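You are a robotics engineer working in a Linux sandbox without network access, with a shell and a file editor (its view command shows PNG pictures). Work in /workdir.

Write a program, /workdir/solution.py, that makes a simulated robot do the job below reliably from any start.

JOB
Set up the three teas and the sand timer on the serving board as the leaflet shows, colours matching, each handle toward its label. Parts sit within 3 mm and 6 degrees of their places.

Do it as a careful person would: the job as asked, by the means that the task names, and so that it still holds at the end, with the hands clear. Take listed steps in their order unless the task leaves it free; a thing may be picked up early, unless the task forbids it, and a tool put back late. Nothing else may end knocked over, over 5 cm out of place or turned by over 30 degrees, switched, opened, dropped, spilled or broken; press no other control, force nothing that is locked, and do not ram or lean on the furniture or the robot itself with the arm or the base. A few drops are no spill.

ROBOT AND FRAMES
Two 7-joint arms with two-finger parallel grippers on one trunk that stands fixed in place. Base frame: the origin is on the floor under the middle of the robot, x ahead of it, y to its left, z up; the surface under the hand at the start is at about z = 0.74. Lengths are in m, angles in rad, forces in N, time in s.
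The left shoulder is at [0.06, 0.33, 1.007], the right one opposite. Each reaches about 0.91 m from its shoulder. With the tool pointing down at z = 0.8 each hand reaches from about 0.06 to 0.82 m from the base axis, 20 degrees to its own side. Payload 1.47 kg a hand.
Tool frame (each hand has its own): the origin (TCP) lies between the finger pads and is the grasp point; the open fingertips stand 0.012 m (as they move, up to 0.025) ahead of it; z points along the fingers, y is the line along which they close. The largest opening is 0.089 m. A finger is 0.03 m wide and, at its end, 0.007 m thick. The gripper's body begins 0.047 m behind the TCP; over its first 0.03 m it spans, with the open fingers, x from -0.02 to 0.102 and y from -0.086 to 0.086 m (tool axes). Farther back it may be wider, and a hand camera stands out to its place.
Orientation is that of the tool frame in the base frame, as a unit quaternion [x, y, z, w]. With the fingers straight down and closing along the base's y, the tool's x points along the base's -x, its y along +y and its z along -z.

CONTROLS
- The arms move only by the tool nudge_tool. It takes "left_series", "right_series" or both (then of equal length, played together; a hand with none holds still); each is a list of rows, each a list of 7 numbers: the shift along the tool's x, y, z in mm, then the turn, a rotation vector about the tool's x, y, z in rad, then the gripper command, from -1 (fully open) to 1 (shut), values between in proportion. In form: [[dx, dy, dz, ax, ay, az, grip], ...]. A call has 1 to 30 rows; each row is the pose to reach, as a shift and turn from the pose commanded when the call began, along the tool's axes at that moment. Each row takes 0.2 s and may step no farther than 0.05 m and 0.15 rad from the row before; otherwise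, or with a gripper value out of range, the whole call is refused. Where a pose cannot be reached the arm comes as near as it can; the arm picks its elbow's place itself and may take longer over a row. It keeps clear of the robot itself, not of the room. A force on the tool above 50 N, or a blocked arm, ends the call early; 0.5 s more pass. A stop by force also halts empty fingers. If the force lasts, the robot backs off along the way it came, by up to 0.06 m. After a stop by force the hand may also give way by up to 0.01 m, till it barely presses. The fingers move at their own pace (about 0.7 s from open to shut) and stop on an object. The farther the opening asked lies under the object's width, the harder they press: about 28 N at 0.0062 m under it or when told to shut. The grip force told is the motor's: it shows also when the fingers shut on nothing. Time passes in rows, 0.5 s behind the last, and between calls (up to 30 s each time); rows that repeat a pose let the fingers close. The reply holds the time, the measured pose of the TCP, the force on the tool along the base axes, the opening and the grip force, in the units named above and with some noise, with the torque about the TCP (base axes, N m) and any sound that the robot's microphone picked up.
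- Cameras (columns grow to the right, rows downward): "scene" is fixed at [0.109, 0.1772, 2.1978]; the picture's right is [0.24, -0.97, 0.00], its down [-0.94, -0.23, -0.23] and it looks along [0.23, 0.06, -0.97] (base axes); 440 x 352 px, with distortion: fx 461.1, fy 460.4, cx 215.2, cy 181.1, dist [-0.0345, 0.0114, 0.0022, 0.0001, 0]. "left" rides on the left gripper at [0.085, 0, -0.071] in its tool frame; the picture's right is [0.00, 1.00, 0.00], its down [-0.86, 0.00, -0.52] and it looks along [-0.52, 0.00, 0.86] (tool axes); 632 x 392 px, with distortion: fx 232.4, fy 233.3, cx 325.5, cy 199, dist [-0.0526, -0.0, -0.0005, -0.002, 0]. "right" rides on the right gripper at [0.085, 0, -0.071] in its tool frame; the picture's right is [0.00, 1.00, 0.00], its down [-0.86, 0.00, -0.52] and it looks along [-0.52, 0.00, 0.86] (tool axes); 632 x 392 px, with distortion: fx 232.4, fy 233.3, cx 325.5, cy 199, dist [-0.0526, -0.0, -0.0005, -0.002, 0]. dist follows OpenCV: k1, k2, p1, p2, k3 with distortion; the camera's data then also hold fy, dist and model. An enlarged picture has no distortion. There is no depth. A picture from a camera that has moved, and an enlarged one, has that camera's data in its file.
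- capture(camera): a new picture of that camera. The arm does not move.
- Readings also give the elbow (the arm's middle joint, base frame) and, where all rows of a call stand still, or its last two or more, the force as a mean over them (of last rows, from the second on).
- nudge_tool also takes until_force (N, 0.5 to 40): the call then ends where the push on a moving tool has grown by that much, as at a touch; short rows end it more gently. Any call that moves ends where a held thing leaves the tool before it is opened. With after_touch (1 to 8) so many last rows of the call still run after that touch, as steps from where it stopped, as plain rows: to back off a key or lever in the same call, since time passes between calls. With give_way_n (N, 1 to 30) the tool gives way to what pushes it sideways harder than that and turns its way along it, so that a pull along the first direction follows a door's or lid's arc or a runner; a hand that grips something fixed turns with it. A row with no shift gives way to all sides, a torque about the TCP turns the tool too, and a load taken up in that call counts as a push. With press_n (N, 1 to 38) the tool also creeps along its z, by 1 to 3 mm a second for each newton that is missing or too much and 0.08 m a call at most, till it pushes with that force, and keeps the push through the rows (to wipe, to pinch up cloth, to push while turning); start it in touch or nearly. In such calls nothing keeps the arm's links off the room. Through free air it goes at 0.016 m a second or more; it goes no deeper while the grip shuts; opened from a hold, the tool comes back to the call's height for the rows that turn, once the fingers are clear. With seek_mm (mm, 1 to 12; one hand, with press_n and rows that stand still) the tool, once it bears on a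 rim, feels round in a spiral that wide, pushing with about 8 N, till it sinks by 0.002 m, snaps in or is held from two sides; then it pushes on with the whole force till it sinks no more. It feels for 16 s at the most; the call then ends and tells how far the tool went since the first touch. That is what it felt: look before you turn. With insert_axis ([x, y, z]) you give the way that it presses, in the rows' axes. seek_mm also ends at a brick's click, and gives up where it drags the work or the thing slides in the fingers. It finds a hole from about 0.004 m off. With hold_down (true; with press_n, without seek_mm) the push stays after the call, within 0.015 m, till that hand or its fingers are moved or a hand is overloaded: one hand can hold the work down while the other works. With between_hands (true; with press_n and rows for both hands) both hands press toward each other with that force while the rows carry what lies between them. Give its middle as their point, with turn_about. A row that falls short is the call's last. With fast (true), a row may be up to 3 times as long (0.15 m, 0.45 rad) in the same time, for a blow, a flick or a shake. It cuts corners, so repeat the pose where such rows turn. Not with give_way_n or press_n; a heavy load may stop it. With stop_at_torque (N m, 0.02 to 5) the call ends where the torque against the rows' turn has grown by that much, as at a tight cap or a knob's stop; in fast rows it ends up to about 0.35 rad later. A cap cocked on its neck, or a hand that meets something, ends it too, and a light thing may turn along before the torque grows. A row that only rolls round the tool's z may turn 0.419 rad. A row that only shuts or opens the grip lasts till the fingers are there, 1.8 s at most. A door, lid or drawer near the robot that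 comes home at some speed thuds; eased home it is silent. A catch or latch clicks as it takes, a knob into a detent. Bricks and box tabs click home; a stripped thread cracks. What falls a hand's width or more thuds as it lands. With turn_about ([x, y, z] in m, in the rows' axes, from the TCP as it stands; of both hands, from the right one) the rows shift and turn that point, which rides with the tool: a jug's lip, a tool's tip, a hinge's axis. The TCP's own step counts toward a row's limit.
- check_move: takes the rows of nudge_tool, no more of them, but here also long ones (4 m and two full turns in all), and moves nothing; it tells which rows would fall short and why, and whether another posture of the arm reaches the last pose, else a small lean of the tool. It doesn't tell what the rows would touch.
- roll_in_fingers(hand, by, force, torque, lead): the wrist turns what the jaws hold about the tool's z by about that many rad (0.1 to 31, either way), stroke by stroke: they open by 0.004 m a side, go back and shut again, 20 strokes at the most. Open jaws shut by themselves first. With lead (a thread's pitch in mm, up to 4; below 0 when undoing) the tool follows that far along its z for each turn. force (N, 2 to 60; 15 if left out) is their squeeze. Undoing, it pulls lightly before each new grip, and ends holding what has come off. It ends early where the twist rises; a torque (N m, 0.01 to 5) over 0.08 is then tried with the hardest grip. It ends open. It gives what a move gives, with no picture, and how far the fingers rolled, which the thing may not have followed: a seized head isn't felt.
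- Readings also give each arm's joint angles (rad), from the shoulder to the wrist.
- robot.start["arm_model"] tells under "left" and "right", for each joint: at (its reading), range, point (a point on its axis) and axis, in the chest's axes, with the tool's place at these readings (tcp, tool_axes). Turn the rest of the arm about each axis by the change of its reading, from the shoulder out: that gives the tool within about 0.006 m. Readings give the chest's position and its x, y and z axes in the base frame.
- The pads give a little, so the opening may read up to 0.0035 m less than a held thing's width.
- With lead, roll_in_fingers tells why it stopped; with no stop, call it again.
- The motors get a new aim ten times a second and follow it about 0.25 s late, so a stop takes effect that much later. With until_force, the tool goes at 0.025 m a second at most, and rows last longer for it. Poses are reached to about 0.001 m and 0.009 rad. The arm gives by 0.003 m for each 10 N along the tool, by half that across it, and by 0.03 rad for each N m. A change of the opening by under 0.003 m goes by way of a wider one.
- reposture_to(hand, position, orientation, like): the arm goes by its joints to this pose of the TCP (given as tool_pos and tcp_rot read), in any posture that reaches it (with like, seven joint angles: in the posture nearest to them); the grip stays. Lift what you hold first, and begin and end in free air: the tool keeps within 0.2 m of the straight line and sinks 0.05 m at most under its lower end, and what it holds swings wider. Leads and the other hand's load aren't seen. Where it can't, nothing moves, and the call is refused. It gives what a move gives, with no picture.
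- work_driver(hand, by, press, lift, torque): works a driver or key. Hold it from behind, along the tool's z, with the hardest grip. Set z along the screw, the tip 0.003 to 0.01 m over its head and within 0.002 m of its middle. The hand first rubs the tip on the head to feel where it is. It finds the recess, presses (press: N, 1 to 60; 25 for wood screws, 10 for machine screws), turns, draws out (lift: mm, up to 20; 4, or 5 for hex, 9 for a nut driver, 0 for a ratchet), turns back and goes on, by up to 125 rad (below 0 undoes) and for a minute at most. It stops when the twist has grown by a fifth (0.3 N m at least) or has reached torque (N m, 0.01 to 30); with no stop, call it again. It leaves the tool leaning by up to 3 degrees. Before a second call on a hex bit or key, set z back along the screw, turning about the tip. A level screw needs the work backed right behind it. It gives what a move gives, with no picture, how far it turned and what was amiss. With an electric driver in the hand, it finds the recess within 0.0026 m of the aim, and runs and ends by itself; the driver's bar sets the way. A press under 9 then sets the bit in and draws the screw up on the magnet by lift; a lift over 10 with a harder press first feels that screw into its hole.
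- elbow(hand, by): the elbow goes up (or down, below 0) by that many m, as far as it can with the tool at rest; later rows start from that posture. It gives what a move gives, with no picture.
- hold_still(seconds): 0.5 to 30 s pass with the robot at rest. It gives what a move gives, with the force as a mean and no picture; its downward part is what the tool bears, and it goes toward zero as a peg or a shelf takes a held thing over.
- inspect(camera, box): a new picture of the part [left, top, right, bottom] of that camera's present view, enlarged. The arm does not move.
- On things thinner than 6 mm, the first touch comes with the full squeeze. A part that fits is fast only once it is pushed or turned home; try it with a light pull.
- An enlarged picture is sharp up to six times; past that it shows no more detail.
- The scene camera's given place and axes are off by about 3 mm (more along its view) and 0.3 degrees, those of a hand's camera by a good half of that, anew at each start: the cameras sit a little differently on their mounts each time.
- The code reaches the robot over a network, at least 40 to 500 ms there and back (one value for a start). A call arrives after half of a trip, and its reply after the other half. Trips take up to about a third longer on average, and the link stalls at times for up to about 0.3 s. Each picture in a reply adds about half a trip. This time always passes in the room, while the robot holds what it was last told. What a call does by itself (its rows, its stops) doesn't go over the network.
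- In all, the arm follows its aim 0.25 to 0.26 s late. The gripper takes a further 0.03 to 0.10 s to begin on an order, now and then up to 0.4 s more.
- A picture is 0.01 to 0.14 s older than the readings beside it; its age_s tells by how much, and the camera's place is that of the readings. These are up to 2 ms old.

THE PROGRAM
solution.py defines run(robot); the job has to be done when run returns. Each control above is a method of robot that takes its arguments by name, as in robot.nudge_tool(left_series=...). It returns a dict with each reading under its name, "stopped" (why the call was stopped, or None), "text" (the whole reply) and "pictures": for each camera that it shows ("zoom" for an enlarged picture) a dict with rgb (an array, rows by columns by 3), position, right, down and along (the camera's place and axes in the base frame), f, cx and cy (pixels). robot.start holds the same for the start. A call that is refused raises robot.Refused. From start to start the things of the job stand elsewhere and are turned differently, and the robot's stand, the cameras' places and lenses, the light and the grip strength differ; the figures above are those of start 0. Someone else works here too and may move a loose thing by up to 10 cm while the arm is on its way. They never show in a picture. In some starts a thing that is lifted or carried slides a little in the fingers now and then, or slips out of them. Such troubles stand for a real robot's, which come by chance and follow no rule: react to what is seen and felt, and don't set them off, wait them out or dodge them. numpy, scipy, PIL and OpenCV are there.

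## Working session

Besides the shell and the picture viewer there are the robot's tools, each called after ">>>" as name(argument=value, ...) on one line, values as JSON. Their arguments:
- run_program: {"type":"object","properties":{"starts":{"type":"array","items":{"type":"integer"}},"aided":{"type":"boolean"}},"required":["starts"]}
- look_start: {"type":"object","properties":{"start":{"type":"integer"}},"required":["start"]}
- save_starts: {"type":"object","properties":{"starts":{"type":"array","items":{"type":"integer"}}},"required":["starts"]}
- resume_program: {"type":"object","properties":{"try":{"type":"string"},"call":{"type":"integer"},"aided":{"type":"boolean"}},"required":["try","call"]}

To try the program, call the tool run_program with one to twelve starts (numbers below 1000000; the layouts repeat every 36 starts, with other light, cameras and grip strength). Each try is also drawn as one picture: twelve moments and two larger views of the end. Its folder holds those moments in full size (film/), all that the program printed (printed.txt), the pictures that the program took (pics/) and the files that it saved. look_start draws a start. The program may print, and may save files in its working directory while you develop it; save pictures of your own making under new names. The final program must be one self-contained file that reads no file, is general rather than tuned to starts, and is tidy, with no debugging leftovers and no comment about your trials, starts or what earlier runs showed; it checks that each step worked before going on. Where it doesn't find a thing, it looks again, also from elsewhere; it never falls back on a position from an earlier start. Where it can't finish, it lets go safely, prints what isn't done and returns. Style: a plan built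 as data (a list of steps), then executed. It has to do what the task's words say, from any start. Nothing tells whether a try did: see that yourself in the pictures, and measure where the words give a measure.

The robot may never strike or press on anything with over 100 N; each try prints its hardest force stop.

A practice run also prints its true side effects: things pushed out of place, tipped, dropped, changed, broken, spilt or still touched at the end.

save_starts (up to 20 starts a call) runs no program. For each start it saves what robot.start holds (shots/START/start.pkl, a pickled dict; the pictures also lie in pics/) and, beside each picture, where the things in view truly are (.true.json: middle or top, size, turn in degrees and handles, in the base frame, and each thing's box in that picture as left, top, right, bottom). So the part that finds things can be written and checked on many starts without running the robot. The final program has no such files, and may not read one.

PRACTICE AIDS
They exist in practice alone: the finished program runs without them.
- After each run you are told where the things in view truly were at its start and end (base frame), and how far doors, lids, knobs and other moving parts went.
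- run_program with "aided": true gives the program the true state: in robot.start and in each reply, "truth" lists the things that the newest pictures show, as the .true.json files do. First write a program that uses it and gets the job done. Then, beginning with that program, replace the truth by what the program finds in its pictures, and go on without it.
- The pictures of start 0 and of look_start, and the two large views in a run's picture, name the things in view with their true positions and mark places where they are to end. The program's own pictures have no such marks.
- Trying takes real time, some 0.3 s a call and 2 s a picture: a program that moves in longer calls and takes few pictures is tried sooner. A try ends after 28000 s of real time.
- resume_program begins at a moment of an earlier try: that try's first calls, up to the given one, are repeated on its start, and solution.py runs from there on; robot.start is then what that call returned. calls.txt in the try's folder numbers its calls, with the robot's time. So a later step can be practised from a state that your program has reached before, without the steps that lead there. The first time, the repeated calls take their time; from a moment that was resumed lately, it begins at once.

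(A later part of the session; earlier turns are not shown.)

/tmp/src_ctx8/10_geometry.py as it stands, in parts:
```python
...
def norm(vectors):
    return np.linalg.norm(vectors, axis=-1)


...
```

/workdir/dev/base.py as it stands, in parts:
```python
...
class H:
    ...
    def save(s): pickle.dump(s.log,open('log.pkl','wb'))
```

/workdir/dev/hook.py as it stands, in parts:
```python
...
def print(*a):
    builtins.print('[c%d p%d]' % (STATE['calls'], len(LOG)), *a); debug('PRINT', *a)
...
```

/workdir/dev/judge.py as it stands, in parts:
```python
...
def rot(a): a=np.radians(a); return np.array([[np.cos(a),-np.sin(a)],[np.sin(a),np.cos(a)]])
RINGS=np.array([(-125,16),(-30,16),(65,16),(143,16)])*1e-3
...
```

```bash
cd /workdir && cat src/30_finding.py | grep -v '#DBG'
```

```text
# ---------------------------------------------------------------- finding things

TABLE_AREA = np.array([(0.18, -0.66), (1.12, 0.92)])
COLOURS = ("black", "green", "pink")
LANDMARKS = {"holder": [(29.1, 64)], "glass": [(29, 98), (26.6, 98)], "strainer": [(25.8, 59), (22, 59)],
             "lid": [(27, 10), (7, 26)], "timer": [(16, 76)]}
COLOURED_RIM = {"strainer": (24, 59), "lid": (19, 11.5)}
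TIMER_SAND, SAND_YELLOWNESS = grid((2, -6, 12), (6, 6, 18), 1) * MM, 1.1
LEAST_MATCH = 0.4


class Chart:
    """The edges of several views laid on level planes over an area, to search for circles and lines."""
    CELL = 2 * MM

    def __init__(self, views, area):
        self.views, self.corner = views, area[0]
        self.shape = tuple(((area[1] - area[0]) / self.CELL).astype(int))
        self.planes = {}

    def plane(self, height):
        if height not in self.planes:
            laid = [view.rectified(self.corner, self.CELL, self.shape, TABLE_Z + height) for view in self.views]
            total, count = np.sum([field for field, _ in laid], axis=0), np.sum([valid for _, valid in laid], axis=0)
            self.planes[height] = total / (count + 0.2).astype(np.float32)[..., None]
        return self.planes[height]

    def votes(self, rows):
        """For each cell, how well the edges (all at one height) show when they are centred on it."""
        half = int(np.abs(rows[:, :2]).max() / self.CELL) + 3
        kernel = np.zeros((2 * half + 1, 2 * half + 1, 2), np.float32)
        cells = np.round(rows[:, :2] / self.CELL).astype(int) + half
        tx, ty = rows[:, 3], rows[:, 4]
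        np.add.at(kernel, tuple(cells.T), np.c_[tx * tx - ty * ty, -2 * tx * ty] / len(rows))
        field = self.plane(rows[0, 2])
        return sum(cv2.filter2D(field[..., i], -1, kernel[..., i], borderType=cv2.BORDER_CONSTANT) for i in (0, 1))

    def circle_votes(self, circles):
        return np.mean([self.votes(circle(r * MM, z * MM, 200)) for r, z in circles], axis=0)

    def peaks(self, votes, count, apart=15 * MM):
        """The table points with the most votes, each with its votes."""
        cells = np.argwhere((votes == maximum_filter(votes, int(2 * apart / self.CELL))) & (votes > 0.1))
        cells = cells[np.argsort(-votes[tuple(cells.T)])[:count]]
        return [(np.r_[self.corner + cell * self.CELL, TABLE_Z], votes[tuple(cell)]) for cell in cells]

    def value(self, votes, points):
        return sample(votes, ((points[..., :2] - self.corner) / self.CELL)[..., ::-1])


def best_views(views, thing, count=3):
    """The views that show most of the thing, from nearest."""
    def worth(view):
        return view.shows(apply(thing.pose, thing.shape.edges(EZ)[::4, :3])).mean() / norm(view.eye - thing.top)

    return sorted(views, key=worth)[-count:]


def find_board(chart):
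    """The board, from its row of rings."""
    big, small = chart.circle_votes([(31, 18), (35, 18)]), chart.circle_votes([(16.8, 18), (20.8, 18)])
    rings = np.c_[np.vstack([TEA_RINGS, TIMER_RING]), np.zeros(4)]
    guesses = []
    for point, _ in chart.peaks(big, 5):
        for ring in rings[:3]:
            poses = [upright(point, yaw) @ frame(-ring) for yaw in np.arange(0, 360, 0.5) * DEG]
            places = np.array([apply(pose, rings) for pose in poses])
            votes = chart.value(big, places[:, :3]).sum(axis=1) + chart.value(small, places[:, 3:])[:, 0]
            guesses.append((votes.max(), Thing("board", poses[np.argmax(votes)])))
    guesses = [board for _, board in sorted(guesses, key=lambda guess: -guess[0])[:4]]
    return best_fit(chart.views, guesses, on_plane(5 * MM) + [swivel(EZ, 2 * DEG)])


def find_leaflet(chart):
    """The leaflet, from the line on which it stands and from the printed frames above that line."""
    lines = []
    for yaw in np.arange(-120, -60, 1.0) * DEG:
        along = upright((0, 0, 0), yaw)[:3, 0] * LEAFLET_HALF
        votes = chart.votes(polyline([-along, along], MM))
        lines += [(score, upright(point, yaw)) for point, score in chart.peaks(votes, 30, apart=5 * MM)]
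    distinct = []
    for _, pose in sorted(lines, key=lambda pair: -pair[0]):
        if len(distinct) < 80 and all(norm(apply(other, pose[:3, 3]) / (0.05, 0.006, 1)) > 1 for other in distinct):
            distinct.append(inverse(pose))
    guesses = []
    for pose in map(inverse, distinct):
        shifts = np.arange(-50, 51, 1.5) * MM
        found = outlines(chart.views, Thing("leaflet", pose))
        support = sum(o.support(shifts[:, None, None] * o.flow(slide(pose[:3, 0], 1)[None], EZ), 1.5).sum(axis=1)
                      for o in found)
        guess = Thing("leaflet", pose @ frame(EX * shifts[np.argmax(support)]))
        guesses.append((np.max(support) / (sum(map(len, found)) + 100), guess))
    guesses = [leaflet for _, leaflet in sorted(guesses, key=lambda pair: -pair[0])[:4]]
    return best_fit(chart.views, guesses, on_plane(10 * MM) + [swivel(EZ, 2 * DEG)])


def best_fit(views, guesses, freedoms):
    fits = [fit(best_views(views, guess, 4), guess, freedoms) for guess in guesses]
    thing, score = max(fits, key=lambda pair: pair[1], default=(None, 0))
    return thing if score > LEAST_MATCH else None


def table_colour(views):
    return np.median(np.vstack([view.rgb[::6, ::6].reshape(-1, 3) for view in views]), axis=0)


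def colour_name(rgb, table):
    """Which tea colour some pixels have, under the light that the table's colour tells."""
    if len(rgb) < 5:
        return None
    red, green, _ = np.median(rgb, axis=0) / table
    if red > 1.35 * green and red > 0.35:
        return "pink"
    if green > 1.35 * red and green > 0.15:
        return "green"
    return "black" if green < 0.65 else None


def part_colour(views, part):
    radius, height = COLOURED_RIM[part.kind]
    points = apply(part.pose, circle(radius * MM, height * MM)[:, :3])
    return colour_name(np.vstack([view.colours(points) for view in views]), table_colour(views))


def label_colours(views, board):
    """The colour of the label in front of each tea ring: the greenest, the reddest and the one between."""
    patch = np.array([(side * x, y, 0) for side in (-1, 1) for x in range(24, 30) for y in range(-5, 6)]) * MM
    redness = []
    for x, _ in TEA_RINGS:
        points = apply(board.pose, patch + (x, LABEL_Y, BOARD_FLOOR))
        red, green, _ = np.median(np.vstack([view.colours(points) for view in views]), axis=0)
        redness.append(red / green)
    return [("green", "black", "pink")[rank] for rank in np.argsort(np.argsort(redness))]


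def bulb_yellowness(views, timer):
    """How yellow the bulb at a timer's foot looks beside the brass posts; if it is hidden, the least for sand."""
    rgb = np.zeros((0, 3))
    for view in views:
        x, y, z = unit(apply(inverse(timer.pose), view.eye) - TIMER_SAND.mean(axis=0))
        if -0.5 < z < 0.97:
            rgb = np.vstack([rgb, view.colours(apply(timer.pose @ upright((0, 0, 0), np.arctan2(y, x)), TIMER_SAND))])
    if not len(rgb):
        return SAND_YELLOWNESS
    _, green, blue = (rgb.clip(1) / table_colour(views)).T
    return np.quantile(green / blue, 0.25)


def right_way_round(views, timer):
    """The timer itself, or the same with its ends swapped, so that the end with the sand is its foot."""
    swapped = timer.at(timer.pose @ frame(EZ * timer.shape.height, EX * np.pi))
    return max(timer, swapped, key=lambda end: bulb_yellowness(views, end))


def oriented(views, part):
    """A holder turned to where its handle shows, a lying timer to where its sand does."""
    if part.kind == "timer" and part.lies:
        return right_way_round(views, part)
    return fit_handle(views, part)[0] if part.kind == "holder" else part


def faintest_landmark(views, part, others):
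    return min(match(views, part, others, lambda _: circle(r * MM, z * MM)) for r, z in LANDMARKS[part.kind])


def find_parts(chart, wanted, known):
    """Standing parts for as many of the wanted (kind, colour) pairs as show clear of the known things."""
    wanted, candidates = list(wanted), []
    for kind in dict.fromkeys(kind for kind, _ in wanted):
        for point, _ in chart.peaks(chart.circle_votes(LANDMARKS[kind]), 14):
            guess = Thing(kind, upright(point))
            if not any(overlap(guess, thing) for thing in known):
                views = best_views(chart.views, guess)
                part, score = fit(views, guess, on_plane(4 * MM), known)
                part.colour = part_colour(views, part) if kind in COLOURED_RIM else None
                if score > LEAST_MATCH and faintest_landmark(views, part, known) > 0.28:
                    candidates.append((score, part))
    found = []
    for _, part in sorted(candidates, key=lambda pair: -pair[0]):
        if (part.kind, part.colour) in wanted and not any(overlap(part, other) for other in found):
            wanted.remove((part.kind, part.colour))
            found.append(oriented(best_views(chart.views, part, 2), part))
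    return found


def fallen_votes(chart, kind):
    """The poses, over the origin, in which a fallen part may rest, each with the chart's votes for it."""
    yield frame(EZ * BOARD_FLOOR), chart.circle_votes(np.add(LANDMARKS[kind], (0, BOARD_FLOOR / MM)))
    for floor, heading in itertools.product((0, BOARD_FLOOR), AZIMUTHS if kind in LYING_LEAN else []):
        pose = lying(kind, EZ * floor, heading)
        shape, eye = Thing(kind, pose).shape, apply(inverse(pose), EZ)
        rows = shape.edges(eye)
        rows = rows[~shape.hides(rows[:, :3], eye)]
        points, tangents = apply(pose, rows[:, :3]), rows[:, 3:] @ pose[:3, :3].T
        points[:, 2] = points[:, 2].mean().round(3)
        yield pose, chart.votes(np.c_[points, tangents])


def fit_fallen(views, guess, known):
    """A fallen part fitted to the pictures from a rough guess, and how well they show it there."""
    return fit(views, search(views, guess, guess.leeway(10 * MM), known), guess.leeway(4 * MM), known)


def find_fallen(chart, kind, colour, known):
    """A part that lies on its side or stands on the board, from views in which all other edges are wiped out."""
    terrain, guesses = Terrain(known), []
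    for pose, votes in fallen_votes(chart, kind):
        for point, count in chart.peaks(votes, 3):
            guess = Thing(kind, shifted(pose, point), colour)
            points = guess.points(20)
            guess.askew = terrain.heights[terrain.cells(points)].any()
            if guess.askew or points[:, 2].min() < TABLE_Z + MM:
                guesses.append((count, guess))
    tried, fits = [], []
    for _, guess in sorted(guesses, key=lambda pair: -pair[0]):
        if len(tried) == 20 or sum(norm(guess.middle - other.middle) < 0.04 for other in tried) >= 10:
            continue
        tried.append(guess)
        views = best_views(chart.views, guess)
        part, score = fit_fallen(views, guess, known)
        if score > 0.3 and (colour is None or part_colour(views, part) == colour):
            fits.append((score - 0.04 * part.askew, oriented(views, part)))
    return max(fits, key=lambda pair: pair[0], default=(0, None))[1]


def find_on_seat(views, place, known):
    """A part that fell into or onto the part below its place; None unless each of its landmarks shows there."""
    views = best_views(views, place)
    part, _ = fit_fallen(views, replace(place, askew=True), known)
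    if faintest_landmark(views, part, known) < 0.56:
        return None
    return part if part.top[2] > place.top[2] + 3 * MM else place.at(upright((*part.top[:2], place.foot[2])))


def sighting(view, part, things):
    """Where, in the camera's frame, a picture shows the middle of a part's top; None unless it shows clearly."""
    others = [thing for thing in things if thing is not part]
    if Outline(view, part, others).share > 0.75:
        seen, score = fit([view], part, on_plane(6 * MM) + [slide(unit(part.top - view.eye), 6 * MM)], others)
        if score > 0.55:
            return apply(inverse(view.pose), seen.top)
    return None


def calibrate(cameras, views, parts, things):
    """Corrects the cameras' mounts and the parts' places so that all sightings of the parts agree."""
    spreads = np.r_[([2 * MM] * 3 + [0.2 * DEG] * 3) * len(cameras), [5 * MM] * 2 * len(parts)]
    starts = [part.pose for part in parts]
    sightings = [(view, part, point) for view in views for part in parts
                 if (point := sighting(view, part, things)) is not None]

    def sighting_misfit(view, part, point):
        gap, distance = apply(inverse(view.pose), part.top) - point, norm(point)
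        across = np.cross(gap, unit(point)) / (0.1 * MM + 0.3 * distance / view.focus[0])
        return np.r_[across, gap @ unit(point) / (0.5 * MM * (distance / 0.15) ** 3)]

    def misfit(errors):
        mount_errors, shifts = np.split(errors * spreads, [6 * len(cameras)])
        for camera, error in zip(cameras, mount_errors.reshape(-1, 6)):
            camera.mount = frame(error[:3], error[3:])
        for part, start, shift in zip(parts, starts, shifts.reshape(-1, 2)):
            part.pose = shifted(start, (*shift, 0))
        return np.concatenate([errors / 2] + list(itertools.starmap(sighting_misfit, sightings)))

    misfit(least_squares(misfit, np.zeros(len(spreads)), loss="soft_l1").x)


def overlap(part, thing):
    """Whether a part standing on the table would be inside another thing."""
    x, y, _ = apply(inverse(thing.pose), part.foot)
    if thing.kind == "board":
        return abs(x) < BOARD_HALF[0] and abs(y) < BOARD_HALF[1]
    if thing.kind == "leaflet":
        return abs(x) < LEAFLET_HALF and 0 < y < 2 * LEAFLET_DEPTH
    return norm((part.foot - thing.foot)[:2]) < 0.8 * (part.shape.radius + thing.shape.radius)
```

```bash
cd /workdir && cp solution.py dev/final_031.txt && md5sum solution.py && cat dev/judge.py
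```

```text
bde931804e55ca477b91c10f9da7211d  solution.py
import sys,glob,pickle,numpy as np
def rot(a): a=np.radians(a); return np.array([[np.cos(a),-np.sin(a)],[np.sin(a),np.cos(a)]])
RINGS=np.array([(-125,16),(-30,16),(65,16),(143,16)])*1e-3
def judge(T):
    b=[t for t in T if t['name']=='serving board'][0]; rings=b['centre'][:2]+RINGS@rot(b['yaw']).T
    worst=0; wa=0; n=0; bad=[]
    for t in T:
        nm=t['name']
        if nm in('serving board','tea leaflet'): continue
        c=np.array(t['centre'][:2]); z={'glass holder':.784,'tea glass':.817,'sand timer':.79}.get(nm,.886 if 'lid' in nm else .85)
        if nm=='glass holder': c=c+rot(t['yaw'])@[0,.0153]; wa=max(wa,abs((t['yaw']-b['yaw']+180)%360-180))
        want={'black':[0],'green':[1],'pink':[2],'sand':[3]}.get(nm.split()[0],[0,1,2])
        e=np.linalg.norm(rings[want]-c,axis=1).min()*1e3; n+=1; worst=max(worst,e)
        if e>2.3 or abs(t['centre'][2]-z)>.0015 or t.get('tilt',0)>2: bad.append('%s %.1f z%.3f'%(nm,e,t['centre'][2]))
    return 'n=%d worst %.1f mm, %.0f deg %s'%(n,worst,wa,bad or '')
if __name__=='__main__':
  for d in sorted(sum([glob.glob(f'/workdir/runs/{a}*') for a in sys.argv[1:]],[])):
    L=pickle.load(open(d+'/log.pkl','rb'))['log']; T=L[-1]['truth']; T=T['things'] if isinstance(T,dict) else T
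    try: print(d.split('/')[-1],judge(T))
    except Exception as e: print(d,'?',e)
```

>>> run_program(starts=[112,113,114,115,116,117,118,119,120,121,122,141])

```text
start 112: the program ran to its end; ended at 1163 s after 510 calls; force stops 0; side effects: none; picture: runs/031_start112/film.png
truly, at the start (base frame, m): serving board middle [0.604, 0.219, 0.75], turned -89.0 degrees; glass holder middle [0.797, 0.523, 0.772], turned 171.0 degrees; tea glass middle [0.64, 0.509, 0.789], turned -48.0 degrees; black strainer middle [0.451, -0.106, 0.769], turned 29.0 degrees; black strainer lid middle [0.405, 0.41, 0.753], turned 66.0 degrees; glass holder middle [0.501, 0.545, 0.772], turned -162.0 degrees; tea glass middle [0.683, -0.049, 0.789], turned -114.0 degrees; green strainer middle [0.599, 0.686, 0.769], turned -112.0 degrees; green strainer lid middle [0.739, 0.258, 0.753], turned 78.0 degrees; glass holder middle [0.584, -0.265, 0.772], turned -178.0 degrees; tea glass middle [0.434, -0.234, 0.789], turned 8.0 degrees; pink strainer middle [0.589, -0.065, 0.769], turned 113.0 degrees; pink strainer lid middle [0.463, 0.194, 0.753], turned -59.0 degrees; sand timer middle [0.428, 0.27, 0.778], turned -142.0 degrees
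truly, at the end (base frame, m): serving board middle [0.604, 0.219, 0.75], turned -89.0 degrees; glass holder middle [0.604, 0.344, 0.784], turned -89.0 degrees; tea glass middle [0.622, 0.249, 0.817], turned -108.0 degrees; black strainer middle [0.62, 0.344, 0.85], turned 79.0 degrees; black strainer lid middle [0.62, 0.344, 0.886], turned 57.0 degrees; glass holder middle [0.606, 0.249, 0.784], turned -89.0 degrees; tea glass middle [0.619, 0.344, 0.817], turned -83.0 degrees; green strainer middle [0.621, 0.25, 0.85], turned -171.0 degrees; green strainer lid middle [0.622, 0.25, 0.886], turned 79.0 degrees; glass holder middle [0.607, 0.154, 0.784], turned -90.0 degrees; tea glass middle [0.622, 0.154, 0.817], turned 17.0 degrees; pink strainer middle [0.622, 0.155, 0.85], turned 134.0 degrees; pink strainer lid middle [0.622, 0.154, 0.886], turned -59.0 degrees; sand timer middle [0.623, 0.076, 0.79], turned 158.0 degrees

start 113: the simulator could not run this start; take another

start 114: the program ran to its end; ended at 1150 s after 507 calls; force stops 0; side effects: none; picture: runs/031_start114/film.png
truly, at the start (base frame, m): serving board middle [0.656, 0.065, 0.75], turned 68.0 degrees; glass holder middle [0.798, 0.34, 0.772], turned 65.0 degrees; tea glass middle [0.506, 0.437, 0.789], turned -81.0 degrees; black strainer middle [0.395, -0.066, 0.769], turned -99.0 degrees; black strainer lid middle [0.441, 0.224, 0.753], turned 90.0 degrees; glass holder middle [0.61, 0.458, 0.772], turned -54.0 degrees; tea glass middle [0.792, -0.251, 0.789], turned -71.0 degrees; green strainer middle [0.424, 0.31, 0.769], turned -67.0 degrees; green strainer lid middle [0.453, 0.147, 0.753], turned -69.0 degrees; glass holder middle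 [0.559, -0.382, 0.772], turned -71.0 degrees; tea glass middle [0.625, -0.276, 0.789], turned 38.0 degrees; pink strainer middle [0.531, -0.202, 0.769], turned -101.0 degrees; pink strainer lid middle [0.457, 0.054, 0.753], turned 74.0 degrees; sand timer middle [0.407, -0.18, 0.778], turned -42.0 degrees
truly, at the end (base frame, m): serving board middle [0.656, 0.065, 0.75], turned 68.0 degrees; glass holder middle [0.644, 0.038, 0.784], turned 68.0 degrees; tea glass middle [0.666, 0.131, 0.817], turned -73.0 degrees; black strainer middle [0.593, -0.045, 0.85], turned -111.0 degrees; black strainer lid middle [0.593, -0.044, 0.886], turned 79.0 degrees; glass holder middle [0.68, 0.125, 0.784], turned 68.0 degrees; tea glass middle [0.63, 0.044, 0.817], turned -43.0 degrees; green strainer middle [0.63, 0.043, 0.85], turned -70.0 degrees; green strainer lid middle [0.629, 0.043, 0.886], turned -61.0 degrees; glass holder middle [0.607, -0.051, 0.784], turned 67.0 degrees; tea glass middle [0.593, -0.044, 0.817], turned 56.0 degrees; pink strainer middle [0.665, 0.131, 0.85], turned -83.0 degrees; pink strainer lid middle [0.666, 0.131, 0.886], turned 82.0 degrees; sand timer middle [0.695, 0.204, 0.79], turned 56.0 degrees

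start 115: the simulator could not run this start; take another

start 116: the program ran to its end; ended at 1710 s after 708 calls; force stops 0; side effects: none; picture: runs/031_start116/film.png
truly, at the start (base frame, m): serving board middle [0.643, 0.145, 0.75], turned -90.0 degrees; glass holder middle [0.609, 0.427, 0.772], turned -25.0 degrees; tea glass middle [0.732, 0.637, 0.789], turned 128.0 degrees; black strainer middle [0.585, -0.104, 0.769], turned -108.0 degrees; black strainer lid middle [0.503, 0.154, 0.753], turned -5.0 degrees; glass holder middle [0.473, 0.401, 0.772], turned 2.0 degrees; tea glass middle [0.421, -0.259, 0.789], turned -45.0 degrees; green strainer middle [0.709, 0.485, 0.769], turned -9.0 degrees; green strainer lid middle [0.417, 0.121, 0.753], turned -50.0 degrees; glass holder middle [0.806, -0.123, 0.772], turned 161.0 degrees; tea glass middle [0.649, -0.212, 0.789], turned -56.0 degrees; pink strainer middle [0.502, -0.005, 0.769], turned 166.0 degrees; pink strainer lid middle [0.436, -0.098, 0.753], turned -121.0 degrees; sand timer middle [0.76, 0.02, 0.778], turned -113.0 degrees
truly, at the end (base frame, m): serving board middle [0.643, 0.145, 0.75], turned -90.0 degrees; glass holder middle [0.644, 0.08, 0.784], turned -89.0 degrees; tea glass middle [0.659, 0.176, 0.817], turned 57.0 degrees; black strainer middle [0.66, 0.27, 0.85], turned -79.0 degrees; black strainer lid middle [0.66, 0.27, 0.886], turned 5.0 degrees; glass holder middle [0.644, 0.271, 0.784], turned -90.0 degrees; tea glass middle [0.659, 0.271, 0.817], turned 4.0 degrees; green strainer middle [0.66, 0.175, 0.85], turned -49.0 degrees; green strainer lid middle [0.66, 0.176, 0.886], turned -30.0 degrees; glass holder middle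 [0.644, 0.176, 0.784], turned -90.0 degrees; tea glass middle [0.659, 0.08, 0.817], turned -19.0 degrees; pink strainer middle [0.658, 0.079, 0.85], turned 175.0 degrees; pink strainer lid middle [0.658, 0.079, 0.886], turned -88.0 degrees; sand timer middle [0.658, 0.002, 0.79], turned 1.0 degrees
timer on ring 4: the timer does not sit right
timer on ring 4: the timer is not under the hand

start 117: the program ran to its end; ended at 1329 s after 556 calls; force stops 0; side effects: none; picture: runs/031_start117/film.png
truly, at the start (base frame, m): serving board middle [0.596, 0.201, 0.75], turned -81.0 degrees; glass holder middle [0.435, 0.22, 0.772], turned 173.0 degrees; tea glass middle [0.435, 0.584, 0.789], turned -157.0 degrees; black strainer middle [0.316, 0.043, 0.769], turned 84.0 degrees; black strainer lid middle [0.507, 0.436, 0.753], turned -3.0 degrees; glass holder middle [0.829, 0.593, 0.772], turned 21.0 degrees; tea glass middle [0.487, -0.221, 0.789], turned 152.0 degrees; green strainer middle [0.676, 0.658, 0.769], turned 80.0 degrees; green strainer lid middle [0.421, 0.07, 0.753], turned 36.0 degrees; glass holder middle [0.717, -0.062, 0.772], turned 58.0 degrees; tea glass middle [0.569, -0.085, 0.789], turned 0.0 degrees; pink strainer middle [0.349, -0.133, 0.769], turned -55.0 degrees; pink strainer lid middle [0.333, 0.127, 0.753], turned 93.0 degrees; sand timer middle [0.352, 0.304, 0.778], turned 163.0 degrees; tea leaflet middle [0.84, 0.274, 0.873], turned -84.0 degrees
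truly, at the end (base frame, m): serving board middle [0.596, 0.201, 0.75], turned -81.0 degrees; glass holder middle [0.576, 0.324, 0.784], turned -80.0 degrees; tea glass middle [0.623, 0.14, 0.817], turned 141.0 degrees; black strainer middle [0.593, 0.327, 0.85], turned 134.0 degrees; black strainer lid middle [0.594, 0.327, 0.886], turned -12.0 degrees; glass holder middle [0.592, 0.229, 0.784], turned -80.0 degrees; tea glass middle [0.592, 0.327, 0.817], turned -158.0 degrees; green strainer middle [0.608, 0.234, 0.85], turned 28.0 degrees; green strainer lid middle [0.609, 0.234, 0.886], turned 65.0 degrees; glass holder middle [0.608, 0.137, 0.784], turned -80.0 degrees; tea glass middle [0.608, 0.233, 0.817], turned 9.0 degrees; pink strainer middle [0.623, 0.139, 0.85], turned -15.0 degrees; pink strainer lid middle [0.623, 0.139, 0.886], turned 112.0 degrees; sand timer middle [0.635, 0.062, 0.79], turned 92.0 degrees
holder on ring 3: the holder is not where it was

start 118: the simulator could not run this start; take another

start 119: the simulator could not run this start; take another

start 120: the program ran to its end; ended at 1174 s after 475 calls; force stops 0; side effects: none; picture: runs/031_start120/film.png
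truly, at the start (base frame, m): serving board middle [0.589, 0.186, 0.75], turned -90.0 degrees; glass holder middle [0.584, 0.625, 0.772], turned 2.0 degrees; tea glass middle [0.81, 0.603, 0.789], turned 117.0 degrees; black strainer middle [0.549, -0.271, 0.769], turned -103.0 degrees; black strainer lid middle [0.745, 0.465, 0.753], turned -99.0 degrees; glass holder middle [0.438, 0.566, 0.772], turned 102.0 degrees; tea glass middle [0.756, -0.11, 0.789], turned 62.0 degrees; green strainer middle [0.436, 0.338, 0.769], turned 90.0 degrees; green strainer lid middle [0.411, 0.052, 0.753], turned -52.0 degrees; glass holder middle [0.561, -0.139, 0.772], turned -2.0 degrees; tea glass middle [0.445, -0.144, 0.789], turned -174.0 degrees; pink strainer middle [0.454, 0.21, 0.769], turned 3.0 degrees; pink strainer lid middle [0.583, 0.507, 0.753], turned 12.0 degrees; sand timer middle [0.476, -0.057, 0.778], turned 176.0 degrees
truly, at the end (base frame, m): serving board middle [0.589, 0.186, 0.75], turned -90.0 degrees; glass holder middle [0.591, 0.311, 0.784], turned -91.0 degrees; tea glass middle [0.607, 0.216, 0.817], turned 40.0 degrees; black strainer middle [0.608, 0.311, 0.85], turned -33.0 degrees; black strainer lid middle [0.608, 0.311, 0.886], turned -110.0 degrees; glass holder middle [0.59, 0.121, 0.784], turned -90.0 degrees; tea glass middle [0.605, 0.121, 0.817], turned 78.0 degrees; green strainer middle [0.607, 0.216, 0.85], turned 60.0 degrees; green strainer lid middle [0.607, 0.216, 0.886], turned -22.0 degrees; glass holder middle [0.591, 0.216, 0.784], turned -91.0 degrees; tea glass middle [0.607, 0.311, 0.817], turned -124.0 degrees; pink strainer middle [0.605, 0.121, 0.85], turned -11.0 degrees; pink strainer lid middle [0.605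, 0.121, 0.886], turned -28.0 degrees; sand timer middle [0.604, 0.042, 0.79], turned 146.0 degrees

start 121: the program ran to its end; ended at 1179 s after 524 calls; force stops 0; side effects: none; picture: runs/031_start121/film.png
truly, at the start (base frame, m): serving board middle [0.557, 0.111, 0.75], turned -83.0 degrees; glass holder middle [0.474, 0.382, 0.772], turned 178.0 degrees; tea glass middle [0.689, 0.496, 0.789], turned 33.0 degrees; black strainer middle [0.348, -0.25, 0.769], turned -78.0 degrees; black strainer lid middle [0.406, 0.159, 0.753], turned -86.0 degrees; glass holder middle [0.499, 0.541, 0.772], turned -25.0 degrees; tea glass middle [0.687, -0.313, 0.789], turned -119.0 degrees; green strainer middle [0.338, 0.386, 0.769], turned -119.0 degrees; green strainer lid middle [0.321, 0.04, 0.753], turned -145.0 degrees; glass holder middle [0.666, -0.185, 0.772], turned -143.0 degrees; tea glass middle [0.44, -0.131, 0.789], turned 109.0 degrees; pink strainer middle [0.506, -0.271, 0.769], turned -159.0 degrees; pink strainer lid middle [0.342, 0.263, 0.753], turned -112.0 degrees; sand timer middle [0.419, -0.398, 0.778], turned 109.0 degrees; tea leaflet middle [0.783, 0.171, 0.873], turned -96.0 degrees
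truly, at the end (base frame, m): serving board middle [0.557, 0.111, 0.75], turned -83.0 degrees; glass holder middle [0.544, 0.236, 0.784], turned -84.0 degrees; tea glass middle [0.571, 0.143, 0.817], turned -11.0 degrees; black strainer middle [0.559, 0.237, 0.85], turned -31.0 degrees; black strainer lid middle [0.56, 0.237, 0.886], turned -70.0 degrees; glass holder middle [0.555, 0.141, 0.784], turned -83.0 degrees; tea glass middle [0.582, 0.048, 0.817], turned -62.0 degrees; green strainer middle [0.57, 0.142, 0.85], turned -153.0 degrees; green strainer lid middle [0.57, 0.142, 0.886], turned -119.0 degrees; glass holder middle [0.565, 0.046, 0.784], turned -84.0 degrees; tea glass middle [0.559, 0.237, 0.817], turned 146.0 degrees; pink strainer middle [0.58, 0.048, 0.85], turned -132.0 degrees; pink strainer lid middle [0.58, 0.048, 0.886], turned -135.0 degrees; sand timer middle [0.59, -0.03, 0.79], turned 66.0 degrees

start 122: the simulator could not run this start; take another

start 141: the simulator could not run this start; take another
```

```bash
cd /workdir; ls -d runs/031*; for s in 113 141; do ls -la runs/031_start$s 2>/dev/null | head; done; cat > dev/judge2.py <<'E'
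import re,sys,numpy as np
from judge import rot,RINGS
for line in sys.stdin:
    if not line.strip(): continue
    tag,rest=line.split(':',1)
    T=[(n.strip(),np.array(eval(c)),float(y)) for n,c,y in re.findall(r'([a-z ]+) middle (\[.*?\]), turned (-?[\d.]+)',rest)]
    _,bc,by=[t for t in T if t[0]=='serving board'][0]; rings=bc[:2]+RINGS@rot(by).T; out=[]; wa=0
    for nm,c3,y in T:
        if nm in('serving board','tea leaflet'): continue
        c=c3[:2]; z={'glass holder':.784,'tea glass':.817,'sand timer':.79}.get(nm,.886 if 'lid' in nm else .85)
        if nm=='glass holder': c=c+rot(y)@[0,.0153]; wa=max(wa,abs((y-by+180)%360-180))
        want={'black':[0],'green':[1],'pink':[2],'sand':[3]}.get(nm.split()[0],[0,1,2])
        out.append((np.linalg.norm(rings[want]-c,axis=1).min()*1e3,nm,abs(c3[2]-z)*1e3))
    print(tag,len(out),'parts, worst %.1f mm (%s)'%max(out)[:2],'dz %.0f'%max(o[2] for o in out),'handles %.0f deg'%wa)
E
cd dev; python judge2.py <<'E'
112: serving board middle [0.604, 0.219, 0.75], turned -89.0 degrees; glass holder middle [0.604, 0.344, 0.784], turned -89.0 degrees; tea glass middle [0.622, 0.249, 0.817], turned -108.0 degrees; black strainer middle [0.62, 0.344, 0.85], turned 79.0 degrees; black strainer lid middle [0.62, 0.344, 0.886], turned 57.0 degrees; glass holder middle [0.606, 0.249, 0.784], turned -89.0 degrees; tea glass middle [0.619, 0.344, 0.817], turned -83.0 degrees; green strainer middle [0.621, 0.25, 0.85], turned -171.0 degrees; green strainer lid middle [0.622, 0.25, 0.886], turned 79.0 degrees; glass holder middle [0.607, 0.154, 0.784], turned -90.0 degrees; tea glass middle [0.622, 0.154, 0.817], turned 17.0 degrees; pink strainer middle [0.622, 0.155, 0.85], turned 134.0 degrees; pink strainer lid middle [0.622, 0.154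, 0.886], turned -59.0 degrees; sand timer middle [0.623, 0.076, 0.79], turned 158.0 degrees
114: serving board middle [0.656, 0.065, 0.75], turned 68.0 degrees; glass holder middle [0.644, 0.038, 0.784], turned 68.0 degrees; tea glass middle [0.666, 0.131, 0.817], turned -73.0 degrees; black strainer middle [0.593, -0.045, 0.85], turned -111.0 degrees; black strainer lid middle [0.593, -0.044, 0.886], turned 79.0 degrees; glass holder middle [0.68, 0.125, 0.784], turned 68.0 degrees; tea glass middle [0.63, 0.044, 0.817], turned -43.0 degrees; green strainer middle [0.63, 0.043, 0.85], turned -70.0 degrees; green strainer lid middle [0.629, 0.043, 0.886], turned -61.0 degrees; glass holder middle [0.607, -0.051, 0.784], turned 67.0 degrees; tea glass middle [0.593, -0.044, 0.817], turned 56.0 degrees; pink strainer middle [0.665, 0.131, 0.85], turned -83.0 degrees; pink strainer lid middle [0.666, 0.131, 0.886], turned 82.0 degrees; sand timer middle [0.695, 0.204, 0.79], turned 56.0 degrees
116: serving board middle [0.643, 0.145, 0.75], turned -90.0 degrees; glass holder middle [0.644, 0.08, 0.784], turned -89.0 degrees; tea glass middle [0.659, 0.176, 0.817], turned 57.0 degrees; black strainer middle [0.66, 0.27, 0.85], turned -79.0 degrees; black strainer lid middle [0.66, 0.27, 0.886], turned 5.0 degrees; glass holder middle [0.644, 0.271, 0.784], turned -90.0 degrees; tea glass middle [0.659, 0.271, 0.817], turned 4.0 degrees; green strainer middle [0.66, 0.175, 0.85], turned -49.0 degrees; green strainer lid middle [0.66, 0.176, 0.886], turned -30.0 degrees; glass holder middle [0.644, 0.176, 0.784], turned -90.0 degrees; tea glass middle [0.659, 0.08, 0.817], turned -19.0 degrees; pink strainer middle [0.658, 0.079, 0.85], turned 175.0 degrees; pink strainer lid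 middle [0.658, 0.079, 0.886], turned -88.0 degrees; sand timer middle [0.658, 0.002, 0.79], turned 1.0 degrees
117: serving board middle [0.596, 0.201, 0.75], turned -81.0 degrees; glass holder middle [0.576, 0.324, 0.784], turned -80.0 degrees; tea glass middle [0.623, 0.14, 0.817], turned 141.0 degrees; black strainer middle [0.593, 0.327, 0.85], turned 134.0 degrees; black strainer lid middle [0.594, 0.327, 0.886], turned -12.0 degrees; glass holder middle [0.592, 0.229, 0.784], turned -80.0 degrees; tea glass middle [0.592, 0.327, 0.817], turned -158.0 degrees; green strainer middle [0.608, 0.234, 0.85], turned 28.0 degrees; green strainer lid middle [0.609, 0.234, 0.886], turned 65.0 degrees; glass holder middle [0.608, 0.137, 0.784], turned -80.0 degrees; tea glass middle [0.608, 0.233, 0.817], turned 9.0 degrees; pink strainer middle [0.623, 0.139, 0.85], turned -15.0 degrees; pink strainer lid middle [0.623, 0.139, 0.886], turned 112.0 degrees; sand timer middle [0.635, 0.062, 0.79], turned 92.0 degrees
120: serving board middle [0.589, 0.186, 0.75], turned -90.0 degrees; glass holder middle [0.591, 0.311, 0.784], turned -91.0 degrees; tea glass middle [0.607, 0.216, 0.817], turned 40.0 degrees; black strainer middle [0.608, 0.311, 0.85], turned -33.0 degrees; black strainer lid middle [0.608, 0.311, 0.886], turned -110.0 degrees; glass holder middle [0.59, 0.121, 0.784], turned -90.0 degrees; tea glass middle [0.605, 0.121, 0.817], turned 78.0 degrees; green strainer middle [0.607, 0.216, 0.85], turned 60.0 degrees; green strainer lid middle [0.607, 0.216, 0.886], turned -22.0 degrees; glass holder middle [0.591, 0.216, 0.784], turned -91.0 degrees; tea glass middle [0.607, 0.311, 0.817], turned -124.0 degrees; pink strainer middle [0.605, 0.121, 0.85], turned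 -11.0 degrees; pink strainer lid middle [0.605, 0.121, 0.886], turned -28.0 degrees; sand timer middle [0.604, 0.042, 0.79], turned 146.0 degrees
121: serving board middle [0.557, 0.111, 0.75], turned -83.0 degrees; glass holder middle [0.544, 0.236, 0.784], turned -84.0 degrees; tea glass middle [0.571, 0.143, 0.817], turned -11.0 degrees; black strainer middle [0.559, 0.237, 0.85], turned -31.0 degrees; black strainer lid middle [0.56, 0.237, 0.886], turned -70.0 degrees; glass holder middle [0.555, 0.141, 0.784], turned -83.0 degrees; tea glass middle [0.582, 0.048, 0.817], turned -62.0 degrees; green strainer middle [0.57, 0.142, 0.85], turned -153.0 degrees; green strainer lid middle [0.57, 0.142, 0.886], turned -119.0 degrees; glass holder middle [0.565, 0.046, 0.784], turned -84.0 degrees; tea glass middle [0.559, 0.237, 0.817], turned 146.0 degrees; pink strainer middle [0.58, 0.048, 0.85], turned -132.0 degrees; pink strainer lid middle [0.58, 0.048, 0.886], turned -135.0 degrees; sand timer middle [0.59, -0.03, 0.79], turned 66.0 degrees
E
cd ..; cat runs/031_start116/printed.txt; ls runs/031_start116/pics | grep png | tail -45 | tr '\n' ' '; sed -n 1,3p runs/031_start116/calls.txt; tail -190 runs/031_start116/calls.txt | cut -c1-150 | head -70
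```

```text
runs/031_start112
runs/031_start113
runs/031_start114
runs/031_start115
runs/031_start116
runs/031_start117
runs/031_start118
runs/031_start119
runs/031_start120
runs/031_start121
runs/031_start122
runs/031_start141
total 104
drwxr-xr-x   4 agent agent  4096 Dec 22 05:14 .
drwxr-xr-x 127 agent agent  4096 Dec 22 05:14 ..
drwxr-xr-x   2 agent agent  4096 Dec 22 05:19 .link
drwxr-xr-x   2 agent agent  4096 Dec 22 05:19 pics
-rw-r--r--   1 agent agent     0 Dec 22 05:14 printed.txt
-rw-r--r--   1 agent agent 87643 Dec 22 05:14 solution.py
total 104
drwxr-xr-x   4 agent agent  4096 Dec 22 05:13 .
drwxr-xr-x 127 agent agent  4096 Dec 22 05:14 ..
drwxr-xr-x   2 agent agent  4096 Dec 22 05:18 .link
drwxr-xr-x   2 agent agent  4096 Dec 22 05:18 pics
-rw-r--r--   1 agent agent     0 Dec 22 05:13 printed.txt
-rw-r--r--   1 agent agent 87643 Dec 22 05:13 solution.py
112 13 parts, worst 2.6 mm (green strainer lid) dz 0 handles 1 deg
114 13 parts, worst 1.6 mm (tea glass) dz 0 handles 1 deg
116 13 parts, worst 1.4 mm (green strainer lid) dz 0 handles 1 deg
117 13 parts, worst 2.1 mm (green strainer lid) dz 0 handles 1 deg
120 13 parts, worst 3.0 mm (black strainer lid) dz 0 handles 1 deg
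121 13 parts, worst 2.4 mm (black strainer lid) dz 0 handles 1 deg
timer on ring 4: the timer does not sit right
timer on ring 4: the timer is not under the hand
506_zoom.png 512_zoom.png 524_right.png 526_zoom.png 531_zoom.png 535_zoom.png 539_zoom.png 544_zoom.png 548_zoom.png 552_zoom.png 557_zoom.png 560_zoom.png 563_zoom.png 568_zoom.png 574_zoom.png 591_right.png 593_zoom.png 600_zoom.png 603_zoom.png 615_zoom.png 621_zoom.png 624_zoom.png 627_zoom.png 635_zoom.png 641_zoom.png 644_zoom.png 647_zoom.png 654_right.png 656_zoom.png 660_zoom.png 666_right.png 667_zoom.png 689_right.png 691_zoom.png 695_zoom.png 704_right.png 705_zoom.png 717_right.png 719_zoom.png 723_zoom.png 730_zoom.png 734_zoom.png 742_zoom.png 759_zoom.png 762_zoom.png 1 2.1 s nudge_tool
2 5.0 s reposture_to
3 6.4 s nudge_tool
519 1257.2 s inspect
520 1259.8 s nudge_tool
521 1261.9 s nudge_tool
522 1263.7 s nudge_tool
523 1267.6 s nudge_tool
524 1271.0 s reposture_to
525 1273.6 s nudge_tool
526 1274.5 s check_move
527 1277.8 s nudge_tool
528 1280.0 s reposture_to
529 1280.8 s check_move
530 1284.1 s nudge_tool
531 1285.0 s check_move
532 1288.9 s nudge_tool
533 1289.7 s check_move
534 1292.7 s nudge_tool
535 1293.5 s capture
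536 1296.3 s nudge_tool
537 1297.2 s inspect
538 1299.8 s nudge_tool
539 1300.7 s check_move
540 1304.2 s nudge_tool
541 1306.2 s reposture_to
542 1307.0 s check_move
543 1310.6 s nudge_tool
544 1311.4 s inspect
545 1312.7 s check_move
546 1315.4 s nudge_tool
547 1316.2 s inspect
548 1319.5 s nudge_tool
549 1321.2 s nudge_tool
550 1323.0 s nudge_tool
551 1327.4 s reposture_to
552 1328.3 s check_move
553 1330.2 s nudge_tool
554 1331.1 s check_move
555 1333.8 s nudge_tool
556 1334.6 s check_move
557 1337.4 s nudge_tool
558 1339.6 s reposture_to
559 1340.4 s inspect
560 1341.7 s check_move
561 1344.4 s nudge_tool
562 1345.2 s check_move
563 1348.0 s nudge_tool
564 1348.8 s inspect
565 1350.1 s check_move
566 1353.8 s nudge_tool
567 1354.6 s inspect
568 1356.0 s check_move
569 1359.7 s nudge_tool
570 1360.5 s inspect
571 1361.8 s check_move
572 1364.1 s nudge_tool
573 1365.1 s check_move
574 1368.6 s nudge_tool
575 1370.9 s reposture_to
576 1371.8 s check_move
577 1374.5 s nudge_tool
578 1375.3 s inspect
579 1376.6 s check_move
580 1379.3 s nudge_tool
581 1381.3 s reposture_to
582 1382.2 s check_move
583 1384.9 s nudge_tool
584 1385.8 s inspect
585 1387.1 s check_move
586 1391.0 s nudge_tool
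587 1391.8 s inspect
588 1393.1 s check_move
```

```bash
cd /workdir && free -m; cat /sys/fs/cgroup/memory.max /sys/fs/cgroup/memory.peak /sys/fs/cgroup/memory.events 2>/dev/null; df -h /workdir | tail -1; du -sh runs; for s in 112 113 114 115 116 117 118 119 120 121 122 141; do d=runs/031_start$s; echo $s $(ls $d/pics | grep -c png) $(ls -t $d/pics | head -1) $(stat -c %y $d/pics | cut -c12-19) $(ls -A $d/.link 2>/dev/null| head -5 | tr '\n' ' '); done; dmesg 2>/dev/null | tail -5
```

```text
               total        used        free      shared  buff/cache   available
Mem:            3987         396        3596          13         236        3590
Swap:              0           0           0
/dev/vda        252G  5.4G   76G   7% /
3.9G	runs
112 109 000_left.json 05:53:09
113 19 000_left.json 05:19:11 answer0 answer1 answer10 answer11 answer12
114 103 000_left.json 05:51:58
115 19 000_left.json 05:19:04 answer0 answer1 answer10 answer11 answer12
116 143 000_left.json 06:04:07
117 115 000_left.json 05:56:09
118 19 000_left.json 05:19:21 answer0 answer1 answer10 answer11 answer12
119 20 000_left.json 05:19:14 answer0 answer1 answer10 answer100 answer101
120 103 000_left.json 05:52:18
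121 102 000_left.json 05:51:39
122 19 000_left.json 05:18:44 answer0 answer1 answer10 answer11 answer12
141 19 000_left.json 05:18:15 answer0 answer1 answer10 answer11 answer12
```

```bash
cd /workdir/dev && grep -n "\.rgb\|\.strength\|\.kept\|\.blurred" ../src/*.py | cut -c1-170; python - <<'E'
from PIL import Image
import numpy as np,glob,cv2
fs=sorted(glob.glob('/workdir/runs/031_start116/pics/*.png'),key=lambda f:int(f.split('/')[-1].split('_')[0]))
print([f.split('/')[-1][:3] for f in fs][-60:])
sel=[f for f in fs if 478<=int(f.split('/')[-1].split('_')[0])<=600][:16]
ims=[]
for f in sel:
    im=cv2.resize(np.clip(np.array(Image.open(f).convert('RGB'))*1.3,0,255).astype('u1'),(474,294)); cv2.putText(im,f.split('/')[-1],(4,14),0,.5,(255,255,0)); ims.append(im)
while len(ims)%4: ims.append(ims[0]*0)
Image.fromarray(np.vstack([np.hstack(ims[i:i+4]) for i in range(0,len(ims),4)])).save('/workdir/v/a.png')
E
```

```text
../src/20_vision.py:60:        self.rgb = picture["rgb"].astype(np.float32)
../src/20_vision.py:61:        self.size = np.array(self.rgb.shape[1::-1])
../src/20_vision.py:62:        self.tensor = contrast_field(self.rgb)
../src/20_vision.py:63:        self.strength = np.sqrt(self.tensor[..., 0] + self.tensor[..., 2])
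../src/20_vision.py:64:        self.noise = max(3 * float(np.percentile(self.strength, 35)), 0.012)
../src/20_vision.py:65:        self.kept, self.blurred = np.ones_like(self.strength), {}
../src/20_vision.py:69:        if blur not in self.blurred:
../src/20_vision.py:70:            self.blurred[blur] = cv2.GaussianBlur(direction_field(self.tensor, self.noise), (0, 0), blur)
../src/20_vision.py:71:        return self.blurred[blur]
../src/20_vision.py:121:        return sample(self.rgb, self.project(points)[None])[0] if len(points) else np.zeros((0, 3))
../src/20_vision.py:125:        old = np.zeros_like(self.strength)
../src/20_vision.py:128:            clear = earlier.strength * earlier.kept * (earlier.strength > earlier.noise)
../src/20_vision.py:133:        self.kept[maximum_filter(old, 5) > 0.7 * self.strength] = 0
../src/20_vision.py:134:        self.tensor, self.blurred = self.tensor * self.kept[..., None], {}
../src/20_vision.py:144:        rgb = cv2.remap(self.rgb, pixels, None, cv2.INTER_LINEAR, borderMode=cv2.BORDER_REPLICATE)
../src/20_vision.py:145:        return direction_field(contrast_field(rgb), self.noise) * (valid * sample(self.kept, pixels))[..., None], valid
../src/30_finding.py:106:    return np.median(np.vstack([view.rgb[::6, ::6].reshape(-1, 3) for view in views]), axis=0)
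['444', '448', '451', '455', '462', '467', '469', '473', '476', '480', '487', '492', '494', '498', '501', '506', '512', '524', '526', '531', '535', '539', '544', '548', '552', '557', '560', '563', '568', '574', '591', '593', '600', '603', '615', '621', '624', '627', '635', '641', '644', '647', '654', '656', '660', '666', '667', '689', '691', '695', '704', '705', '717', '719', '723', '730', '734', '742', '759', '762']
```

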